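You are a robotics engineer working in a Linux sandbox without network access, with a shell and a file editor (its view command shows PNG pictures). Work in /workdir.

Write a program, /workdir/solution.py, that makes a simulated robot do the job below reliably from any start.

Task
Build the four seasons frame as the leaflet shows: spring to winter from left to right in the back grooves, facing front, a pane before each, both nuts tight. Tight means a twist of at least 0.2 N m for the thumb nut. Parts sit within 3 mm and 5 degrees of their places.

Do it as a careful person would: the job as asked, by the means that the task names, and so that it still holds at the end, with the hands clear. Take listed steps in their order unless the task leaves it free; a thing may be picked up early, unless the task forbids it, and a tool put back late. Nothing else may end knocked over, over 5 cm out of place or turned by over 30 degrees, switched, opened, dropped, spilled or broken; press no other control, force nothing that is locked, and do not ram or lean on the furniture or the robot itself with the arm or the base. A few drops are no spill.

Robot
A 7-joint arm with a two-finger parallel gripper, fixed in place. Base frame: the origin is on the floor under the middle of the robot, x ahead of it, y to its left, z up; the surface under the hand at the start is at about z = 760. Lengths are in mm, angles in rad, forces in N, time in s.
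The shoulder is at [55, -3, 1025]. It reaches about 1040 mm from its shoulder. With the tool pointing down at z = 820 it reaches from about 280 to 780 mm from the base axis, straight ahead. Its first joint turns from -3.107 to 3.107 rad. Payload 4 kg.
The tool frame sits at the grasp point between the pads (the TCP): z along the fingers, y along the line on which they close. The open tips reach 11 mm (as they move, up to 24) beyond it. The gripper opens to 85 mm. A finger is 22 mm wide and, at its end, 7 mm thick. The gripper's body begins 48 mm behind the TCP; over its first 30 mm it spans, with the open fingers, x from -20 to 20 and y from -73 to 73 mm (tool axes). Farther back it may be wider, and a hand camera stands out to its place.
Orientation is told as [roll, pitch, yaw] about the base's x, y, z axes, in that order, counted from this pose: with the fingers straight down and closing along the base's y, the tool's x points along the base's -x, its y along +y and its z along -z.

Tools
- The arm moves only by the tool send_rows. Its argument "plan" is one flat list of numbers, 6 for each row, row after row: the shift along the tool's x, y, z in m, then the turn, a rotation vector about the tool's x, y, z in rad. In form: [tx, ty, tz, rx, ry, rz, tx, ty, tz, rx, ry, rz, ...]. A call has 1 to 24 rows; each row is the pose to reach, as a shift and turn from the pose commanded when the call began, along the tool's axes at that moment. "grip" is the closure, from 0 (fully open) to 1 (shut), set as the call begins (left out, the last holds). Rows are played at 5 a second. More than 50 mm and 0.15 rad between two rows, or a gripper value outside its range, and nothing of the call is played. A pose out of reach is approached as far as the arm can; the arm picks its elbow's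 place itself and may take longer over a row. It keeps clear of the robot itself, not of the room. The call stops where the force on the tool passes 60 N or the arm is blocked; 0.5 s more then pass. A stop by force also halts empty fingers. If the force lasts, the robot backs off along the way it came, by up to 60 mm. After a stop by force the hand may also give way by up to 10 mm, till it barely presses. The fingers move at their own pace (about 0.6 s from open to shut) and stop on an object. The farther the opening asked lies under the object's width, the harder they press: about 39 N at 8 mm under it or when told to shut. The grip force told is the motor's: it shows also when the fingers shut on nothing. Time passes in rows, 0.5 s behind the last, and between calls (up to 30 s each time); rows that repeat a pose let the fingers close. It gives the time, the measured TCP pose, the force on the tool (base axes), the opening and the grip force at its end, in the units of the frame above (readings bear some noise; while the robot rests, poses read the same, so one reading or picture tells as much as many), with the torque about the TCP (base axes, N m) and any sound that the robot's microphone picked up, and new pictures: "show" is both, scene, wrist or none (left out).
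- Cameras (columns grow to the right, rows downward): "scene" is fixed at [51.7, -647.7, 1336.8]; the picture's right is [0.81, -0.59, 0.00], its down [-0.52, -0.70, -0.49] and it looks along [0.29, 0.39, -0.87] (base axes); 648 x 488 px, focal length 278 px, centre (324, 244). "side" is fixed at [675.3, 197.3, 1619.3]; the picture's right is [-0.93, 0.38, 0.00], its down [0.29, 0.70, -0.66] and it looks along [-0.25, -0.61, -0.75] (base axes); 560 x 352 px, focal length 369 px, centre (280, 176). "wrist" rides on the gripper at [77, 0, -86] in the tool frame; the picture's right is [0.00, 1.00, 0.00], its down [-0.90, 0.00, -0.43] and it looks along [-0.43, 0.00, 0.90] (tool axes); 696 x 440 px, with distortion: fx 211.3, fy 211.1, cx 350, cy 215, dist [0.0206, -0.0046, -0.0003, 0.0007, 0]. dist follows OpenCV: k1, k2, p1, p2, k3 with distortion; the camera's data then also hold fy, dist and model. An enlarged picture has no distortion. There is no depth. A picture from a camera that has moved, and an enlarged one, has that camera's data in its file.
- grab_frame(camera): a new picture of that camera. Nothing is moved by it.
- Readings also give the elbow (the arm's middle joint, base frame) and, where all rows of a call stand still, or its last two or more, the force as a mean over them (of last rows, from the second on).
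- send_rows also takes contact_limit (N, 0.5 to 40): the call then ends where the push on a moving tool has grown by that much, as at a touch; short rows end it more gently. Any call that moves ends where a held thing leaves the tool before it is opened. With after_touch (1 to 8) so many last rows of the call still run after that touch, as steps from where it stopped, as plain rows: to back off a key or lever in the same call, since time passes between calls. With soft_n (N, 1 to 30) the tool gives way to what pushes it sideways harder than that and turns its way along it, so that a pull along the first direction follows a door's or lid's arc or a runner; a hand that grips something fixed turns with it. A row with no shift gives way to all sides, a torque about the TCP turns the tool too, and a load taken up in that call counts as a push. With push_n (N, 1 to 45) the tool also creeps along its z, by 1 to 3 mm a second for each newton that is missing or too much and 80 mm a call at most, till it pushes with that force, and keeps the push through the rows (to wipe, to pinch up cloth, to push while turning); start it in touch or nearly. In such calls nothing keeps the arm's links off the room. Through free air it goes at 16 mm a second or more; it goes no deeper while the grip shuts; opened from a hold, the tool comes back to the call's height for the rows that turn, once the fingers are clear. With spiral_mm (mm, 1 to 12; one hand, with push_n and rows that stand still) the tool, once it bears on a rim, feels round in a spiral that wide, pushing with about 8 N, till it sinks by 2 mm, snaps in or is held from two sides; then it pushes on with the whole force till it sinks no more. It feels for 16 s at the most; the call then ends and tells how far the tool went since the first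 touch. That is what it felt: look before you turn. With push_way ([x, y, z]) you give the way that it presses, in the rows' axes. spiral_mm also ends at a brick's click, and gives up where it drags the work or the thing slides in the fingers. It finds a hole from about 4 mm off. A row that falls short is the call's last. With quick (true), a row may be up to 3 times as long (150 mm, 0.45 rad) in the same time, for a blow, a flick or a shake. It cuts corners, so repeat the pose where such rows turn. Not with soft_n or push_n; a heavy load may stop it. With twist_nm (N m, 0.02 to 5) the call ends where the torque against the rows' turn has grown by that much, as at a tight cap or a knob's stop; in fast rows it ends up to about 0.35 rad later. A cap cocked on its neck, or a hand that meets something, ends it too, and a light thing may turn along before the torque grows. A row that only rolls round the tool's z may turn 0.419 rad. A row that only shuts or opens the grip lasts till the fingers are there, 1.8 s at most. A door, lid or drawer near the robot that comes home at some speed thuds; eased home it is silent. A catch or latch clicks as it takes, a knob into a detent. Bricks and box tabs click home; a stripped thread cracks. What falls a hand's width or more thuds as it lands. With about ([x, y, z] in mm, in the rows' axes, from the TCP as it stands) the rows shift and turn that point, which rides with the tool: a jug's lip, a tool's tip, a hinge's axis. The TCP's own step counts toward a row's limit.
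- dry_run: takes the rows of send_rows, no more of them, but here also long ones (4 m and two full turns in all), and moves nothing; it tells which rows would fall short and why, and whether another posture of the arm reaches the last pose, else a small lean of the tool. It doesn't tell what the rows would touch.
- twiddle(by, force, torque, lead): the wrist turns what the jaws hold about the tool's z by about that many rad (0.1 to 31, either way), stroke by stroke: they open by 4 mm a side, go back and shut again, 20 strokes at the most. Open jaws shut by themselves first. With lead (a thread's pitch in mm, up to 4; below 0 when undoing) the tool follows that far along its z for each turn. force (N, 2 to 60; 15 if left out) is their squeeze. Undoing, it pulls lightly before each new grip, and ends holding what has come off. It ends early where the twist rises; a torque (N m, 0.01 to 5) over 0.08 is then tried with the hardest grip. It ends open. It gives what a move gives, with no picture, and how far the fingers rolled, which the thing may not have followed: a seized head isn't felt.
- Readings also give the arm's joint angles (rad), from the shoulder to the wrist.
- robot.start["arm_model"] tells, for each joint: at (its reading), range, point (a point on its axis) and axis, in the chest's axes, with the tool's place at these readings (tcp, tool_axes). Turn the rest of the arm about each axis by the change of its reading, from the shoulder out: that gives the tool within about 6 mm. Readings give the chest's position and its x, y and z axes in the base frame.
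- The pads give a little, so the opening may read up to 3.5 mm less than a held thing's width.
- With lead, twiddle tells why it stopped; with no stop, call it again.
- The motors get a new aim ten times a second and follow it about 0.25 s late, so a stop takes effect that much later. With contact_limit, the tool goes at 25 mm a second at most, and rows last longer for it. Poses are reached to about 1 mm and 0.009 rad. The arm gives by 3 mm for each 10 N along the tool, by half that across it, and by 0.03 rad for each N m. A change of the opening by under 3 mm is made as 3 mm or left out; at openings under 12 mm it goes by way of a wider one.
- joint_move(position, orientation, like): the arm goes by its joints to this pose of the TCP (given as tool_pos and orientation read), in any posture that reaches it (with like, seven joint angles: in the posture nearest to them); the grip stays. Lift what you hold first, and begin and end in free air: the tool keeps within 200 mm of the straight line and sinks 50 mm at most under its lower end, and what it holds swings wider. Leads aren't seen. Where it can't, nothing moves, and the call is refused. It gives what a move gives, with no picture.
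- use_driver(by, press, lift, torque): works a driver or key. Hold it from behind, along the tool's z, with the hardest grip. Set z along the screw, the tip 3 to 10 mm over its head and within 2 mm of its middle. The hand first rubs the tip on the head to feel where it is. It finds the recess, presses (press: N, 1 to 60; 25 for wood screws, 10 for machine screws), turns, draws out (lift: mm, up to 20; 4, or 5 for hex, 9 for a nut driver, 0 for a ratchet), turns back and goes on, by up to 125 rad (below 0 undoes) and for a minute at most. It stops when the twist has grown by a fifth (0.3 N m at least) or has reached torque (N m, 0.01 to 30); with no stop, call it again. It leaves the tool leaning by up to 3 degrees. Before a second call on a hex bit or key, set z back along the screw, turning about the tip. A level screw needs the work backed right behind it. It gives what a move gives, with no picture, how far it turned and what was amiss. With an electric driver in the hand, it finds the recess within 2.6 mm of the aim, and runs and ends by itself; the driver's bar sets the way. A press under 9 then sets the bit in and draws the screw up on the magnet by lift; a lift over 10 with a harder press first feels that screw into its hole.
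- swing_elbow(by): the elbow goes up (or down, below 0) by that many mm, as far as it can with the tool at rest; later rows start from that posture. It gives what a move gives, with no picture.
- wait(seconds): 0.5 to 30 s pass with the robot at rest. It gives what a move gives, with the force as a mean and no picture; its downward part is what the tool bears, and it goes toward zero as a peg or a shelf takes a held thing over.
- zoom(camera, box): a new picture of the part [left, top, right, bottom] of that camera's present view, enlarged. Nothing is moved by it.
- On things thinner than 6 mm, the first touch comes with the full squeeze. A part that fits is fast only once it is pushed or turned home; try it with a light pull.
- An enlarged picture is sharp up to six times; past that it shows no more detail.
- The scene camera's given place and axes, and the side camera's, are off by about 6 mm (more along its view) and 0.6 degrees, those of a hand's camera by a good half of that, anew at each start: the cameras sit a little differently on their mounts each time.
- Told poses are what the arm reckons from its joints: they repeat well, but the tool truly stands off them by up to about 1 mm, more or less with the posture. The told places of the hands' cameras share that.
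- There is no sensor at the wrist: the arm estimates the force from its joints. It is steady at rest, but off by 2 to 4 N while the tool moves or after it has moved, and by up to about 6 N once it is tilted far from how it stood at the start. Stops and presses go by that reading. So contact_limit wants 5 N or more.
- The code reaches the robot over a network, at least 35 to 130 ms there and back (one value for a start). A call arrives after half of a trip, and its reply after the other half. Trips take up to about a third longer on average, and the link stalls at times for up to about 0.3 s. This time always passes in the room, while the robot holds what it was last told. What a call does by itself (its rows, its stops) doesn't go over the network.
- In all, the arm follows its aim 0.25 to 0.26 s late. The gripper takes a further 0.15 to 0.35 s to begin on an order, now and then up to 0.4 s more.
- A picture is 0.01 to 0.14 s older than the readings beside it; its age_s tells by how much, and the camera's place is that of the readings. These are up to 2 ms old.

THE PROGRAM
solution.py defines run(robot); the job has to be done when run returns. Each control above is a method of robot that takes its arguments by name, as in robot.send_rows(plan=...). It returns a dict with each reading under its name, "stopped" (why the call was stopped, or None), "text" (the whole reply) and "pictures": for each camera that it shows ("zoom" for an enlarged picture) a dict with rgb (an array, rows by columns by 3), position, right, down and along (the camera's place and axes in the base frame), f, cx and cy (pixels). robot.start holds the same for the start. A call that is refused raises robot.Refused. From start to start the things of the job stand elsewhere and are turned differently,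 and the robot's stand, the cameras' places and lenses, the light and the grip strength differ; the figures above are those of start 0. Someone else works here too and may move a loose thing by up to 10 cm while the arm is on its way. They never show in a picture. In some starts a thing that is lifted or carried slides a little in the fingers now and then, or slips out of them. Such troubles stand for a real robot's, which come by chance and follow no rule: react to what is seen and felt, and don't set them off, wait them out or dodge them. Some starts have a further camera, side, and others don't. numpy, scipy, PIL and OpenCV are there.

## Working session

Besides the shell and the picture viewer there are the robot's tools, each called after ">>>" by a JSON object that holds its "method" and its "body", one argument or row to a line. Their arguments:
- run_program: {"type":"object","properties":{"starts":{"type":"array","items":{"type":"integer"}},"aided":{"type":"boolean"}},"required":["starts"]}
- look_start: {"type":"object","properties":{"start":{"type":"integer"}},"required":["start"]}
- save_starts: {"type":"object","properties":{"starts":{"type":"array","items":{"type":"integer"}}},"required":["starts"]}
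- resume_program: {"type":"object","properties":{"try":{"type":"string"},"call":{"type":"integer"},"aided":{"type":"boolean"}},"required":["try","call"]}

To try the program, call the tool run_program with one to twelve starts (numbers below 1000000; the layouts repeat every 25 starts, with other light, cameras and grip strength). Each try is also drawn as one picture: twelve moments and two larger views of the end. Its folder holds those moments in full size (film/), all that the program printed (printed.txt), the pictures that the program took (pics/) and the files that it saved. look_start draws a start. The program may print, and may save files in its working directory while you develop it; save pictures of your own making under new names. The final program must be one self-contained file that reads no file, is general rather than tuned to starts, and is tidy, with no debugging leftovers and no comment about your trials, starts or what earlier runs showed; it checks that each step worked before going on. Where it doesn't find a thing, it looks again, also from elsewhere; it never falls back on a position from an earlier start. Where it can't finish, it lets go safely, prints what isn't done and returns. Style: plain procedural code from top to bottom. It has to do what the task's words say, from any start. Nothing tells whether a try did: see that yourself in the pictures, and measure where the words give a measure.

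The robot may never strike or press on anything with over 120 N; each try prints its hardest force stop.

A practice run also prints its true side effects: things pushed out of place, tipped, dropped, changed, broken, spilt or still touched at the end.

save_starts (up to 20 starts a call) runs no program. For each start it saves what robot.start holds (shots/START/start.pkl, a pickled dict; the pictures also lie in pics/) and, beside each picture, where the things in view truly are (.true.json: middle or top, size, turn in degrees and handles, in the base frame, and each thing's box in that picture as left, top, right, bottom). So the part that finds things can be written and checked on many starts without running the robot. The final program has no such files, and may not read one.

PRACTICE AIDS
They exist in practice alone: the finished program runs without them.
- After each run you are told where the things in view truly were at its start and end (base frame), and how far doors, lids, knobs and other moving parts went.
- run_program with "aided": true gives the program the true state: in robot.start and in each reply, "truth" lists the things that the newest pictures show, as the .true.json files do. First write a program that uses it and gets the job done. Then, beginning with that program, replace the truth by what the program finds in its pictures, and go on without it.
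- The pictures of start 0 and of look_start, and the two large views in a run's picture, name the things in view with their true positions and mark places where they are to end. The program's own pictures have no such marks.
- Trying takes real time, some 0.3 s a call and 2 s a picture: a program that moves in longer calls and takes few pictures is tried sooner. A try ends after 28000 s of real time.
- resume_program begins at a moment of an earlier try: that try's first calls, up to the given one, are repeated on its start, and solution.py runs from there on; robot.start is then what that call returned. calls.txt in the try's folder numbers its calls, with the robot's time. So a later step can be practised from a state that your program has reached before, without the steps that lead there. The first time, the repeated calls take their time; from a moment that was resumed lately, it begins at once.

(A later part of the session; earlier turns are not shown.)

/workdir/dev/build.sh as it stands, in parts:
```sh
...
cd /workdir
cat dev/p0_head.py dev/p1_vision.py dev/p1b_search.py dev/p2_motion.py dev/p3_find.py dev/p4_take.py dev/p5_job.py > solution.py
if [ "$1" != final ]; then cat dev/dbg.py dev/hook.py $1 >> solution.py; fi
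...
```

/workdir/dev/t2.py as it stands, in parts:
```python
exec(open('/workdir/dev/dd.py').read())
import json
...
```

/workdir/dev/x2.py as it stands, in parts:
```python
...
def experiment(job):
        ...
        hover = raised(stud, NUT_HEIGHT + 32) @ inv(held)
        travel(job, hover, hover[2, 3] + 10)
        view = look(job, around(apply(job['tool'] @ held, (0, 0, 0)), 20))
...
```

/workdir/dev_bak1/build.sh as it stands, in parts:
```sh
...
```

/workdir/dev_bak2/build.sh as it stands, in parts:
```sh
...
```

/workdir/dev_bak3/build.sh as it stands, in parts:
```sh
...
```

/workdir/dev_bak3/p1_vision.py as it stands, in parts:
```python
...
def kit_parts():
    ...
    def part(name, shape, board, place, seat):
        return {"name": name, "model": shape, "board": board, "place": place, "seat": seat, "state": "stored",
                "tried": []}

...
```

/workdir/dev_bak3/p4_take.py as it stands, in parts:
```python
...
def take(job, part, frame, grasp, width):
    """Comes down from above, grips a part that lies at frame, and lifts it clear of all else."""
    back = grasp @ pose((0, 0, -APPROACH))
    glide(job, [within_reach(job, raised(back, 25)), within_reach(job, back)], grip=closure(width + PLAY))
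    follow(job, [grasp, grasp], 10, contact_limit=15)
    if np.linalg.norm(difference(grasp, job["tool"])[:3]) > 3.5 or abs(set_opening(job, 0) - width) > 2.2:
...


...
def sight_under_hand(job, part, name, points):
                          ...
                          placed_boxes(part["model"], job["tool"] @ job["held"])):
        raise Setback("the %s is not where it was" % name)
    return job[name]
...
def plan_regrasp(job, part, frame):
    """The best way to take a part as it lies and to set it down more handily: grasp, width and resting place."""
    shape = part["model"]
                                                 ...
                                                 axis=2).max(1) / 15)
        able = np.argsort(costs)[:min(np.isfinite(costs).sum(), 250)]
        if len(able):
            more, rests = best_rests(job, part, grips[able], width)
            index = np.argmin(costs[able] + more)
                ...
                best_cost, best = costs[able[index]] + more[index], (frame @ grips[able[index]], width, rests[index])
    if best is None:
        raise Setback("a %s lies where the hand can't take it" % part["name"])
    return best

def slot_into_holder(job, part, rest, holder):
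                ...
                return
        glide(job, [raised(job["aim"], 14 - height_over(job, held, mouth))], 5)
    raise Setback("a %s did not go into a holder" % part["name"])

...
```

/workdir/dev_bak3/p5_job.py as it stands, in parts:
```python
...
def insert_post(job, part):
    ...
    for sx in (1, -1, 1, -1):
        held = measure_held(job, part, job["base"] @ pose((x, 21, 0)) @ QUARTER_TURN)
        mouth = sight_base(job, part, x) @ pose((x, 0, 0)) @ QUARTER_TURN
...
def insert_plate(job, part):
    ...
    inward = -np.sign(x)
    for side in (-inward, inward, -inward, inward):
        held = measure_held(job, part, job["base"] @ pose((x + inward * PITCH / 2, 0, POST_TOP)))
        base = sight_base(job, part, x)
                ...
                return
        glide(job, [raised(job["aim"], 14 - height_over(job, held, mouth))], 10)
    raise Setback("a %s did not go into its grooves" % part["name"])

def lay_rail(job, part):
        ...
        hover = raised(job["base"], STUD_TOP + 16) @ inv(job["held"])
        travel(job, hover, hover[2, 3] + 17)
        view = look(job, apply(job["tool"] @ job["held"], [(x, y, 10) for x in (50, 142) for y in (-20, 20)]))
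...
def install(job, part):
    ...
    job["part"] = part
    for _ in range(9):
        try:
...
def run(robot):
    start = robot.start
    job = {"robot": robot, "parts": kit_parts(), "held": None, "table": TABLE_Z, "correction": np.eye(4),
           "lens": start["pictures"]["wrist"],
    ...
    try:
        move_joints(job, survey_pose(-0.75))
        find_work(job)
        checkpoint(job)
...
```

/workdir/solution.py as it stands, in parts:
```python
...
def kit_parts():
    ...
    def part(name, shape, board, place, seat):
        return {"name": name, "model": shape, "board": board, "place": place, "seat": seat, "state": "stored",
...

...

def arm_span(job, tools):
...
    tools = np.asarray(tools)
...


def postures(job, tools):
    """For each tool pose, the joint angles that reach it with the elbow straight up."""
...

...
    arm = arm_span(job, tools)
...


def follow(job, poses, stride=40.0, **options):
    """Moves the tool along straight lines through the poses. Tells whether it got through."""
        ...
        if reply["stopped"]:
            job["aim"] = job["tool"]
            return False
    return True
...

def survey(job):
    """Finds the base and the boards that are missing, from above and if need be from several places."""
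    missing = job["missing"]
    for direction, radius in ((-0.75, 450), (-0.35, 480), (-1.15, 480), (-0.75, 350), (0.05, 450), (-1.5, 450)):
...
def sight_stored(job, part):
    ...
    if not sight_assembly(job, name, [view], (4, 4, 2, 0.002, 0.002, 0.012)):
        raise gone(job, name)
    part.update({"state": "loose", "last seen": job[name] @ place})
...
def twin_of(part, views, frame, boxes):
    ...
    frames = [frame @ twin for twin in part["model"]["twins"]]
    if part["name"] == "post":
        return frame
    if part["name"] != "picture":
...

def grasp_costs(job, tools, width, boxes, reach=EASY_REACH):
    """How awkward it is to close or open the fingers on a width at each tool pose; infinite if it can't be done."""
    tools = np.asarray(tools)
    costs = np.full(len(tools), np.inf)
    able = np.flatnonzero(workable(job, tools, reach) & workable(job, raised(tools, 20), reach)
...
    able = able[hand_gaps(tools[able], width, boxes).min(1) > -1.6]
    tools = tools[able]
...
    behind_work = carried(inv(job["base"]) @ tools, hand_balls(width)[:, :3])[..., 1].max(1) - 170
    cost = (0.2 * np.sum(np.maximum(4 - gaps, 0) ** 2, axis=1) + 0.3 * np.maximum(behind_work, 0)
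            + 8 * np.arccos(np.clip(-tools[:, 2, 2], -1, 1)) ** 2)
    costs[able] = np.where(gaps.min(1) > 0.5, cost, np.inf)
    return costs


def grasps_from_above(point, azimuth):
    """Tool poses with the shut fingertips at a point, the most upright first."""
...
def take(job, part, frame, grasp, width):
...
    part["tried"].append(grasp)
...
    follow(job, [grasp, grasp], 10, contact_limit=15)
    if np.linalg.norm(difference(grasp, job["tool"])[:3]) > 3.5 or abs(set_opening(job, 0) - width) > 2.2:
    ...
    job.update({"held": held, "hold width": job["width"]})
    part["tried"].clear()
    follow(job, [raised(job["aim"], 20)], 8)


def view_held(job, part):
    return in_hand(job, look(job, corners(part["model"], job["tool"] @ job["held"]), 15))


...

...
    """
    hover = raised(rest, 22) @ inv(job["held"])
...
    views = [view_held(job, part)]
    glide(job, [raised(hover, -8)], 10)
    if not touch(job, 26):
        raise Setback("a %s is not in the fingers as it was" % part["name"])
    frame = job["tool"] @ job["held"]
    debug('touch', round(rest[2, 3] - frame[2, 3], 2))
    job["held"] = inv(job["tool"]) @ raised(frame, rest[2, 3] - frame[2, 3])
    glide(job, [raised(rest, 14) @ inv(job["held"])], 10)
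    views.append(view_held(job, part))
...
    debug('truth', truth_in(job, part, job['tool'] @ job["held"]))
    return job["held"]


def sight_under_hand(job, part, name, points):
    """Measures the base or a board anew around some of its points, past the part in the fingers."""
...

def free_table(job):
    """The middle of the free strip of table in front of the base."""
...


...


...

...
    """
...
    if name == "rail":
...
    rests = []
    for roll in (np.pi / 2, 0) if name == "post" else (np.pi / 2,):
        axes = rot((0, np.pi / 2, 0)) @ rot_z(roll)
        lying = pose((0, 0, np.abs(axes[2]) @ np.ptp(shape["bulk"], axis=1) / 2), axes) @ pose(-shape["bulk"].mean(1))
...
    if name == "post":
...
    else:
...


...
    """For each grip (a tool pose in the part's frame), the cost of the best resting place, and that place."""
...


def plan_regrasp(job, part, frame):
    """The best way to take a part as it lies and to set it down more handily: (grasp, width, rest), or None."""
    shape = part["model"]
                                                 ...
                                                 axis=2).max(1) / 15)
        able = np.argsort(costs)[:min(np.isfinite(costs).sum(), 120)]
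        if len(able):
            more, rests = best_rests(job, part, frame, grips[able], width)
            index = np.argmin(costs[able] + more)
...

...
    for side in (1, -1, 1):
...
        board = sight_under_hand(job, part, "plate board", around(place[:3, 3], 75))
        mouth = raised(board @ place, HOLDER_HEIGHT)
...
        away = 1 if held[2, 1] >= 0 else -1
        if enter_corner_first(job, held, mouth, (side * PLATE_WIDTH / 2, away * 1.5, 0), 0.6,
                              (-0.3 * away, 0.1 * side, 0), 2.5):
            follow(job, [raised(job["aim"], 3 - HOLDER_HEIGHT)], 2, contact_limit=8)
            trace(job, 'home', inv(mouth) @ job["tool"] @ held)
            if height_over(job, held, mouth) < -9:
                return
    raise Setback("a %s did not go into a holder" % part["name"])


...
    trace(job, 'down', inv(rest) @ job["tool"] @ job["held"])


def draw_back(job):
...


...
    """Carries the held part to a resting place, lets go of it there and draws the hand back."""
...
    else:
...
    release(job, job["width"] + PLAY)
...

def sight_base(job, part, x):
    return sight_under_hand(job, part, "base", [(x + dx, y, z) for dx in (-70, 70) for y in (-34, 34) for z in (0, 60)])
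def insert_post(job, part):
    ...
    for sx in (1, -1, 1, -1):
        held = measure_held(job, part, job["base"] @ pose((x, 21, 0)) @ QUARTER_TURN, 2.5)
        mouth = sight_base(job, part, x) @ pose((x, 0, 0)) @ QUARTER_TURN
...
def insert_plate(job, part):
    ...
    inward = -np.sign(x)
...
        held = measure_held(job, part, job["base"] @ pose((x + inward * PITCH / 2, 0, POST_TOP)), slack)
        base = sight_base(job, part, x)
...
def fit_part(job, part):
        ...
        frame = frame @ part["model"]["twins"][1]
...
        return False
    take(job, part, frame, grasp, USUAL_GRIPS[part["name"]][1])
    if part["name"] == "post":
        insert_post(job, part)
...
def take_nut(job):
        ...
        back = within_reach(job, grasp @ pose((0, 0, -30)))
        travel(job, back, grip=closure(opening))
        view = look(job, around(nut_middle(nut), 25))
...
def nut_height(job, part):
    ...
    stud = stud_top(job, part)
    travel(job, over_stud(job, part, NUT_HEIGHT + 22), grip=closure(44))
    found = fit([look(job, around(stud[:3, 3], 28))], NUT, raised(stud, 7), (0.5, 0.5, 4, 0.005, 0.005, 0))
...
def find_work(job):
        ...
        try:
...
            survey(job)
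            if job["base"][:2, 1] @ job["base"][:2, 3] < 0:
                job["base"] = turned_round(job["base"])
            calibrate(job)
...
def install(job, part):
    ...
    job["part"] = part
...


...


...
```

```bash
cd /workdir && cat > /tmp/ed.py <<'EOF'
def edit(p,f):
    p='/workdir/dev/'+p+'.py'; s=open(p).read(); t=f(s); open(p,'w').write(t)
def sub(s,a,b):
    assert a in s, a[:60]
    return s.replace(a,b)
def cut(s,a,b,new):
    i=s.index(a); j=s.index(b,i) if b else len(s); return s[:i]+new+s[j:]
EOF
cp /tmp/ed.py dev/ed.py; python3 - <<'EOF'
exec(open('/workdir/dev/ed.py').read())
def motion(s):
    s=cut(s,'def arm_span','def postures','''def arm_span(job, tools):
    """The line from the shoulder to the wrist, for one tool pose or for many."""
    tools = np.asarray(tools)
    return tools[..., :3, 3] - WRIST_TO_TCP * tools[..., :3, 2] - job["shoulder"]


''')
    s=cut(s,'def within_reach','def follow','''def within_reach(job, tools):
    """One tool pose or many, shifted toward or away from the robot as far as is needed to reach them."""
    arm = arm_span(job, tools)
    level = np.linalg.norm(arm[..., :2], axis=-1, keepdims=True)
    near, far = (np.sqrt(np.maximum(reach ** 2 - arm[..., 2:] ** 2, 0)) for reach in (NEAR_REACH + 1, EASY_REACH - 1))
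    moved = np.array(tools, float)
    moved[..., :2, 3] += arm[..., :2] * (np.clip(level, near, far) / level - 1)
    return moved


''')
    return s
edit('p2_motion',motion)
def take(s):
    s=cut(s,'def grasp_costs','def grasps_from_above','''def grasp_costs(job, tools, width, boxes, reach=EASY_REACH):
    """How awkward it is to close or open the fingers on a width at each tool pose; infinite if it can't be done."""
    tools = np.asarray(tools)
    costs = np.full(len(tools), np.inf)
    able = np.flatnonzero(workable(job, tools, reach) & workable(job, raised(tools, 20), reach)
                          & workable(job, within_reach(job, raised(tools, 130))))
    able = able[hand_gaps(tools[able], width, boxes).min(1) > -1.6]
    tools = tools[able]
    backs = [tools @ pose((0, 0, -back)) for back in np.linspace(3, APPROACH, 4)]
    gaps = np.min([hand_gaps(way, width + PLAY, boxes) for way in backs + [raised(backs[-1], 40)]]
                  + [hand_gaps(raised(tools, height), width, boxes) for height in (20, 55)], axis=0)
    behind_work = carried(inv(job["base"]) @ tools, hand_balls(width)[:, :3])[..., 1].max(1) - 170
    cost = (0.2 * np.sum(np.maximum(4 - gaps, 0) ** 2, axis=1) + 0.3 * np.maximum(behind_work, 0)
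            + 8 * np.arccos(np.clip(-tools[:, 2, 2], -1, 1)) ** 2)
    costs[able] = np.where(gaps.min(1) > 0.5, cost, np.inf)
    return costs


''')
    s=sub(s,'''    """Comes down from above, grips a part that lies at frame, and lifts it clear of all else."""
    back = grasp @ pose((0, 0, -APPROACH))
    glide(job, [within_reach(job, raised(back, 25)), within_reach(job, back)], grip=closure(width + PLAY))
''','''    """Comes down from above, grips a part that lies at frame, and lifts it a little."""
    part["tried"].append(grasp)
    travel(job, within_reach(job, grasp @ pose((0, 0, -APPROACH))), grip=closure(width + PLAY))
''')
    s=cut(s,'''    follow(job, [raised(job["aim"], 20)], 8)
''','def sight_under_hand','''    part["tried"].clear()
    follow(job, [raised(job["aim"], 20)], 8)


def view_held(job, part):
    return in_hand(job, look(job, corners(part["model"], job["tool"] @ job["held"]), 15))


def measure_held(job, part, rest, slack):
    """Finds how a part sits in the fingers: its height by a touch with the part at rest, its lean from two pictures.

    slack tells how far, in mm, the part may have moved sideways between the fingers.
    """
    hover = raised(rest, 22) @ inv(job["held"])
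    travel(job, hover)
    views = [view_held(job, part)]
    glide(job, [raised(hover, -8)], 10)
    if not touch(job, 26):
        raise Setback("a %s is not in the fingers as it was" % part["name"])
    frame = job["tool"] @ job["held"]
    debug('touch', round(rest[2, 3] - frame[2, 3], 2))
    job["held"] = inv(job["tool"]) @ raised(frame, rest[2, 3] - frame[2, 3])
    glide(job, [raised(rest, 14) @ inv(job["held"])], 10)
    views.append(view_held(job, part))
    across, upward = np.abs(job["held"][1, :3]), np.abs(rest[2, :3])
    spread = np.r_[0.4 * across + 0.15 * upward + slack * np.maximum(1 - across - upward, 0),
                   0.006 + 0.014 * slack * across]
    job["held"] = fit(views, part["model"], job["held"], spread)["frame"]
    debug('truth', truth_in(job, part, job['tool'] @ job["held"]))
    return job["held"]


''')
    s=sub(s,'raise Setback("the %s is not where it was" % name)','raise gone(job, name)')
    s=cut(s,'def free_table','def plan_regrasp','''def free_table(job):
    """The middle of the free strip of table in front of the base."""
    return job["base"] @ pose((0, -100, -BASE_HEIGHT))


def spare_holder(job):
    """The holder that the first picture came from."""
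    return job["plate board"] @ job["parts"][3]["place"]


def resting_places(job, part, frame):
    """Poses in which a part can be set down, each with a cost for the work that then remains.

    Those that would leave it much as it is at frame are left out.
    """
    shape, name, strip = part["model"], part["name"], free_table(job)
    if name == "rail":
        return [(0, job["post board"] @ part["place"] @ twin) for twin in shape["twins"]]
    rests = []
    for roll in (np.pi / 2, 0) if name == "post" else (np.pi / 2,):
        axes = rot((0, np.pi / 2, 0)) @ rot_z(roll)
        lying = pose((0, 0, np.abs(axes[2]) @ np.ptp(shape["bulk"], axis=1) / 2), axes) @ pose(-shape["bulk"].mean(1))
        rests += [(80, strip @ lying @ twin) for twin in shape["twins"]]
    if name == "post":
        rests += [(0, strip @ pose((x, 15, 0), rot_z(k * np.pi / 6))) for x in (-80, 0, 80) for k in range(12)]
    else:
        places = [(0, spare_holder(job))] + [(25, strip @ pose((x, 0, 0), rot_z(np.radians(turn))))
                                             for x in (-50, 0, 50) for turn in (60, 75, 90, 105, 120)]
        rests += [(cost + 130 * (name == "picture" and twin[2, 2] < 0), place @ twin)
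                  for cost, place in places[frame[2, 2] < -0.9:] for twin in shape["twins"]]
    on_strip = np.all(np.abs(apply(inv(strip) @ frame, shape["bulk"].mean(1))[:2]) < (90, 15))
    return [(cost, rest) for cost, rest in rests if cost < 80 or not on_strip or rest[:3, 2] @ frame[:3, 2] < 0.95]


def best_rests(job, part, frame, grips, width):
    """For each grip (a tool pose in the part's frame), the cost of the best resting place, and that place."""
    extras, rests = (np.array(column) for column in zip(*resting_places(job, part, frame)))
    tools = np.concatenate([rest @ grips for rest in rests])
    costs = grasp_costs(job, tools, width, known_boxes(job)).reshape(len(rests), -1) + extras[:, None]
    return costs.min(0), rests[costs.argmin(0)]


''')
    s=sub(s,'''set it down more handily: grasp, width and resting place."""''','''set it down more handily: (grasp, width, rest), or None."""''')
    s=sub(s,'best_rests(job, part, grips[able], width)','best_rests(job, part, frame, grips[able], width)')
    s=sub(s,'.sum(), 250)]','.sum(), 120)]')
    s=sub(s,'''    if best is None:
        raise Setback("a %s lies where the hand can't take it" % part["name"])
''','')
    s=cut(s,'def slot_into_holder',None,'''def slot_into_holder(job, part, rest):
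    place = job["parts"][3]["place"]
    for side in (1, -1, 1):
        beside = pose(-22 * job["plate board"][:3, 1]) @ rest
        held = measure_held(job, part, beside, 1.5) @ inv(rest) @ spare_holder(job)
        board = sight_under_hand(job, part, "plate board", around(place[:3, 3], 75))
        mouth = raised(board @ place, HOLDER_HEIGHT)
        glide(job, [raised(job["aim"], HOLDER_HEIGHT - 4)])
        away = 1 if held[2, 1] >= 0 else -1
        if enter_corner_first(job, held, mouth, (side * PLATE_WIDTH / 2, away * 1.5, 0), 0.6,
                              (-0.3 * away, 0.1 * side, 0), 2.5):
            follow(job, [raised(job["aim"], 3 - HOLDER_HEIGHT)], 2, contact_limit=8)
            trace(job, 'home', inv(mouth) @ job["tool"] @ held)
            if height_over(job, held, mouth) < -9:
                return
    raise Setback("a %s did not go into a holder" % part["name"])


def lower(job, rest, height):
    """Lowers the held part from a height over rest until it bears on something, and takes the weight off again."""
    glide(job, [raised(rest, height) @ inv(job["held"])], 15)
    if touch(job, height + 6):
        follow(job, [raised(job["aim"], job["tool"][2, 3] - job["aim"][2, 3] + 0.3)] * 2)
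    trace(job, 'down', inv(rest) @ job["tool"] @ job["held"])


def draw_back(job):
    """Draws the open hand back along its fingers, and up."""
    back = job["aim"] @ pose((0, 0, -APPROACH))
    follow(job, [back], 15)
    follow(job, [clear_above(job, back)])


def set_down(job, part, rest):
    """Carries the held part to a resting place, lets go of it there and draws the hand back."""
    if np.linalg.norm((rest - spare_holder(job))[:2, 3]) < 1:
        slot_into_holder(job, part, rest)
    else:
        measure_held(job, part, rest, 1.5)
        lower(job, rest, 4)
    release(job, job["width"] + PLAY)
    part["set down"] = True
    draw_back(job)


def drag_moves(job, part, frame):
    """The level moves that are open to a part, those that bring it to the freest table first."""
    shape, boxes = part["model"], known_boxes(job)
    points, thin = apply(frame, bulk_points(shape)), frame[:3, np.argmin(np.ptp(shape["bulk"], axis=1))]
    moves = []
    for angle, length in product(np.arange(12) * np.pi / 6, (30, 60, 100)):
        way = rot_z(heading(job["base"]) + angle)[:, 0]
        swept = points + np.linspace(0, length, 8)[:, None, None] * way
        gaps = box_gaps(swept, boxes).min(1)
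        if gaps.min() > min(gaps[0], 0) - 1:
            ends = swept[-1] * (1, 1, 0) + (0, 0, TABLE_Z)
            room = sum(min(box_gaps(ends + (0, 0, height), boxes[1:]).min(), enough)
                       for height, enough in ((3, 15), (14, 25), (75, 60)))
            astray = max(abs(apply(inv(job["base"]), ends.mean(0))[1] - 10) - 112, 0)
            topples = 30 * abs(thin @ way) + 10 * (part["name"] == "picture") * (thin @ way)
            repeats = sum(max(way @ earlier, 0) ** 4 for earlier in part["dragged"])
            moves.append((room + topples - 0.1 * length - 3 * astray - 10 * repeats, length * way))
    return [move for _, move in sorted(moves, key=lambda m: -m[0])]


def plan_drag(job, part, frame):
    """Where the shut fingers can press on a part, and the level move that they can then make."""
    middle, half = part["model"]["bulk"].mean(1), np.ptp(part["model"]["bulk"], axis=1) / 2
    up = np.argmax(np.abs(frame[2, :3]))
    offsets = [np.insert(pair, up, np.sign(frame[2, up])) * half for pair in product((0, -0.7, 0.7), repeat=2)]
    choices = list(product(offsets, np.radians(range(-150, 151, 30)), (0, -0.3, 0.3, 0.6)))
    tools = np.array([tool_pose(apply(frame, middle + offset), bearing(frame) + turn, pitch)
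                      @ pose((11 * np.sign(pitch), 0, -fingertip(0))) for offset, turn, pitch in choices])
    awkward = np.array([0.1 * np.linalg.norm(offset) + 0.2 * abs(turn) + 8 * abs(pitch) for offset, turn, pitch in choices])
    for move in drag_moves(job, part, frame):
        ways = [pose(share * move) @ tools for share in (0, 0.3, 0.6, 1)] + [raised(tools, 40)]
        room = np.min([hand_gaps(way, 0, known_boxes(job)).min(1) for way in ways], axis=0)
        able = np.all([workable(job, way) for way in ways], axis=0) & (room > 1.5)
        if able.any():
            return tools[np.argmin(np.where(able, awkward - np.minimum(room, 6), np.inf))], move
    raise Setback("a %s lies where the hand can't get at it" % part["name"])


def drag(job, part, frame):
    """Presses the shut fingers on a part that can't be gripped as it is, and slides or topples it."""
    tool, move = plan_drag(job, part, frame)
    debug('drag', (inv(job['base']) @ tool)[:3, 2:].T.round(1).tolist(), (job['base'][:3, :3].T @ move).round())
    part["dragged"].append(move / np.linalg.norm(move))
    part["tried"].clear()
    travel(job, raised(tool, 12), grip=1.0)
    if touch(job, 22):
        trace(job, 'pressed', inv(tool) @ job["tool"])
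        follow(job, [pose(move) @ job["aim"]], 4, contact_limit=20)
        trace(job, 'dragged', inv(tool) @ job["tool"])
        part["last seen"] = pose(move) @ frame


def make_handy(job, part, frame):
    """Brings a part that has fallen or is hard to reach a step nearer to its usual grip."""
    plan = plan_regrasp(job, part, frame) if len(part["tried"]) < 4 else None
    if plan is None:
        drag(job, part, frame)
        return
    grasp, width, rest = plan
    debug('regrasp', width, 'tool z', (inv(job['base']) @ grasp)[:3, 2].round(2), 'rest', (inv(job['base']) @ rest)[:3, 2:].T.round(1).tolist(), (inv(job['base']) @ rest @ inv(frame) @ grasp)[:3, 2].round(2))
    take(job, part, frame, grasp, width)
    set_down(job, part, rest)


def lay_nut_flat(job, spots):
    """Sets the held nut down on a part of the post board that is free of these spots."""
    held = job["held"]
    places = [apply(job["post board"], (-5, y, NUT_HEIGHT + 1.5)) for y in (-50, -10, 30)]
    place = max(places, key=lambda p: min([np.linalg.norm((p - s)[:2]) for s in spots] + [70]))
    slant = np.arctan2(held[0, 2], -held[2, 2])
    tool = tool_pose((0, 0, 0), np.arctan2(place[1], place[0]) + 1.2 * (slant > 0.4), np.clip(slant, -0.3, 0.8))
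    tool[:3, 3] = place - apply(tool @ held, (0, 0, 0))
    travel(job, raised(tool, 18))
    follow(job, [tool, tool], 3, contact_limit=8)
    release(job, 40)
    draw_back(job)


def put_away(job, part, plainly):
    """Sets down the held part: in a handy place if there is one, else as it hangs onto the free table."""
    if part["name"] == "nut":
        lay_nut_flat(job, [])
        return
    frame = job["tool"] @ job["held"]
    costs, rests = best_rests(job, part, frame, inv(job["held"])[None], job["hold width"])
    if np.isfinite(costs[0]) and not plainly:
        set_down(job, part, rests[0])
        return
    points = np.r_[corners(part["model"], frame), apply(job["tool"], hand_balls(job["width"])[:6, :3])]
    rest = pose(free_table(job)[:3, 3] - (*points[:, :2].mean(0), points[:, 2].min())) @ frame
    travel(job, within_reach(job, raised(rest, 40) @ inv(job["held"])))
    lower(job, rest, 18)
    release(job, job["width"] + PLAY)
    draw_back(job)


def let_go(job):
    """After a setback: sets down what the fingers still hold and brings the hand clear."""
    for attempt in range(4):
        try:
            job["aim"] = job["tool"]
            if job["held"] is not None:
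                put_away(job, job["part"], attempt > 0)
            else:
                set_opening(job, job["width"] + PLAY)
                draw_back(job)
            return
        except (Setback, job["robot"].Refused) as trouble:
            print("Setback while letting go:", trouble)
''')
    return s
edit('p4_take',take)
edit('p1_vision',lambda s:sub(s,'"tried": []}','"tried": [], "dragged": []}'))
def job(s):
    s=cut(s,'def measure_held','def sight_base','')
    s=sub(s,'pose((x, 21, 0)) @ QUARTER_TURN)','pose((x, 21, 0)) @ QUARTER_TURN, 2.5)')
    s=sub(s,'for side in (-inward, inward, -inward, inward):','for side, slack in ((-inward, 0.6), (inward, 0.6), (-inward, 2.5), (inward, 2.5)):')
    s=sub(s,'PITCH / 2, 0, POST_TOP)))','PITCH / 2, 0, POST_TOP)), slack)')
    s=sub(s,'''        glide(job, [raised(job["aim"], 14 - height_over(job, held, mouth))], 5)
''','')
    s=sub(s,'''        glide(job, [raised(job["aim"], 14 - height_over(job, held, mouth))], 10)
''','')
    s=sub(s,'travel(job, hover, hover[2, 3] + 17)','travel(job, hover)')
    s=cut(s,'''    grasp = usual_grasp(job, part, frame)
''','''    if part["name"] == "post":
        insert''','''    grasp = usual_grasp(job, part, frame) if len(part["tried"]) < 2 else None
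    if grasp is None:
        make_handy(job, part, frame)
        return False
    take(job, part, frame, grasp, USUAL_GRIPS[part["name"]][1])
''')
    s=sub(s,'travel(job, back, max(TABLE_Z + 170, back[2, 3]), grip','travel(job, back, grip')
    s=sub(s,'travel(job, hover, hover[2, 3] + 10)','travel(job, hover)')
    s=sub(s,'NUT_HEIGHT + 22), TABLE_Z + 175, grip','NUT_HEIGHT + 22), grip')
    s=sub(s,'''        try:
            survey(job)
''','''        try:
            job["missing"] = list(ASSEMBLIES)
            survey(job)
''')
    s=cut(s,'    for _ in range(9):','def run(','''    for _ in range(14):
        try:
            if job["missing"]:
                survey(job)
            if fit_nut(job, part) if part["name"] == "nut" else fit_part(job, part):
                part["state"] = "built"
                checkpoint(job)
                return
        except (Setback, job["robot"].Refused) as trouble:
            print("Setback:", trouble)
            let_go(job)
        checkpoint(job)
    raise Setback("a %s could not be fitted" % part["name"])


def build(job):
    """Fits all parts in order, then tightens the first nut once more, since the second has drawn the rail down."""
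    for part in job["parts"]:
        if part["state"] != "built":
            install(job, part)
    job["parts"][-2]["state"] = "loose"
    install(job, job["parts"][-2])


''')
    s=sub(s,' "table": TABLE_Z,','')
    s=sub(s,'''        move_joints(job, survey_pose(-0.75))
''','')
    s=sub(s,'''    job["mount"] =''','''    job["aim"] = job["tool"]
    job["mount"] =''')
    return s
edit('p5_job',job)
EOF
bash dev/build.sh && python3 -m pyflakes solution.py 2>/dev/null | head; grep -n 'job\["table"\]\|swing(\|move_joints\|lift_clear\|final_check' solution.py; cat dev/t2.py | head -40
```

```text
exec(open('/workdir/dev/dd.py').read())
import json
def debug(*a): pass
def layout(s):
    T=[t for f in glob.glob('/workdir/shots/%d/pics/*.true.json'%s) for t in json.load(open(f))['things']]
    get=lambda n:[t for t in T if t['name']==n][0]
    fr=lambda t,z,d=0: pose((*t['centre'][:2],z),rot_z(np.radians(t['yaw']+d)))
    job={'parts':kit_parts(),'table':760.,'shoulder':np.array([55.8,-3.5,1024.7])}
    job['base']=fr(get('frame base'),780)
    job['post board']=fr(get('top rail'),768,-90)@pose((-55,0,0))
    job['plate board']=fr(get('summer picture'),768)
    P=np.unique([t['centre'] for t in T if t['name'].endswith('picture')],axis=0)
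    job['plate board'][:2,3]=P[:,:2].mean(0); job['plate board']=job['plate board']@pose((-48,1,0))
    assert len(P)==4
    return job
if __name__=='__main__':
  for s in range(25):
    try: job=layout(s)
    except Exception as e: print(s,'no layout',repr(e)); continue
    out=[]
    for i,p in enumerate(job['parts'][:12]):
        if p['seat'] is None: p['seat']=pose((BAYS[i-3],GROOVE_Y,0))
        p['state']='loose'; f=job[p['board']]@p['place']
        if p['name']=='rail': f=facing_out(f)
        g=usual_grasp(job,p,f)
        if g is None:
            try:
                g,w,r=plan_regrasp(job,p,f); out.append('RE(w%d %s)'%(w,(inv(job['base'])@g)[:3,2].round(1)))
            except Setback: out.append('NONE')
        else:
            d=np.linalg.norm(arm_span(job,[raised(g,20)]))
            top=(inv(f)@g@pose((0,0,24.3)))[2,3]-USUAL_GRIPS[p['name']][0][2]
            out.append('%d%s%s'%(round(np.degrees(np.arcsin(g[2,0]))),'!%d'%d if d>716 else '','^' if top>4 else ''))
        p['state']='built'
    print(s,' '.join(out),flush=True)
```

```bash
cd /workdir; wc -l dev/*.py; cat dev/build.sh
```

```text
    45 dev/base.py
    23 dev/dbg.py
    14 dev/dd.py
    27 dev/drops.py
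    21 dev/e1.py
    33 dev/e2.py
    38 dev/e3.py
    18 dev/e4.py
     7 dev/ed.py
    90 dev/hook.py
    18 dev/mont.py
     7 dev/noscrew.py
    19 dev/off.py
    57 dev/p0_head.py
   402 dev/p1_vision.py
   108 dev/p1b_search.py
   225 dev/p2_motion.py
   360 dev/p3_find.py
   351 dev/p4_take.py
   287 dev/p5_job.py
     6 dev/resume.py
    15 dev/scan.py
    21 dev/t1.py
    35 dev/t2.py
    24 dev/t3.py
    17 dev/t4.py
    16 dev/t5.py
    18 dev/vis0.py
     6 dev/x1.py
    37 dev/x2.py
    18 dev/x3.py
    18 dev/x4.py
    34 dev/x_nd.py
  2415 total
#!/bin/bash
cd /workdir
cat dev/p0_head.py dev/p1_vision.py dev/p1b_search.py dev/p2_motion.py dev/p3_find.py dev/p4_take.py dev/p5_job.py > solution.py
if [ "$1" != final ]; then cat dev/dbg.py dev/hook.py $1 >> solution.py; fi
python3 -c "import ast;ast.parse(open('/workdir/solution.py').read())"
```

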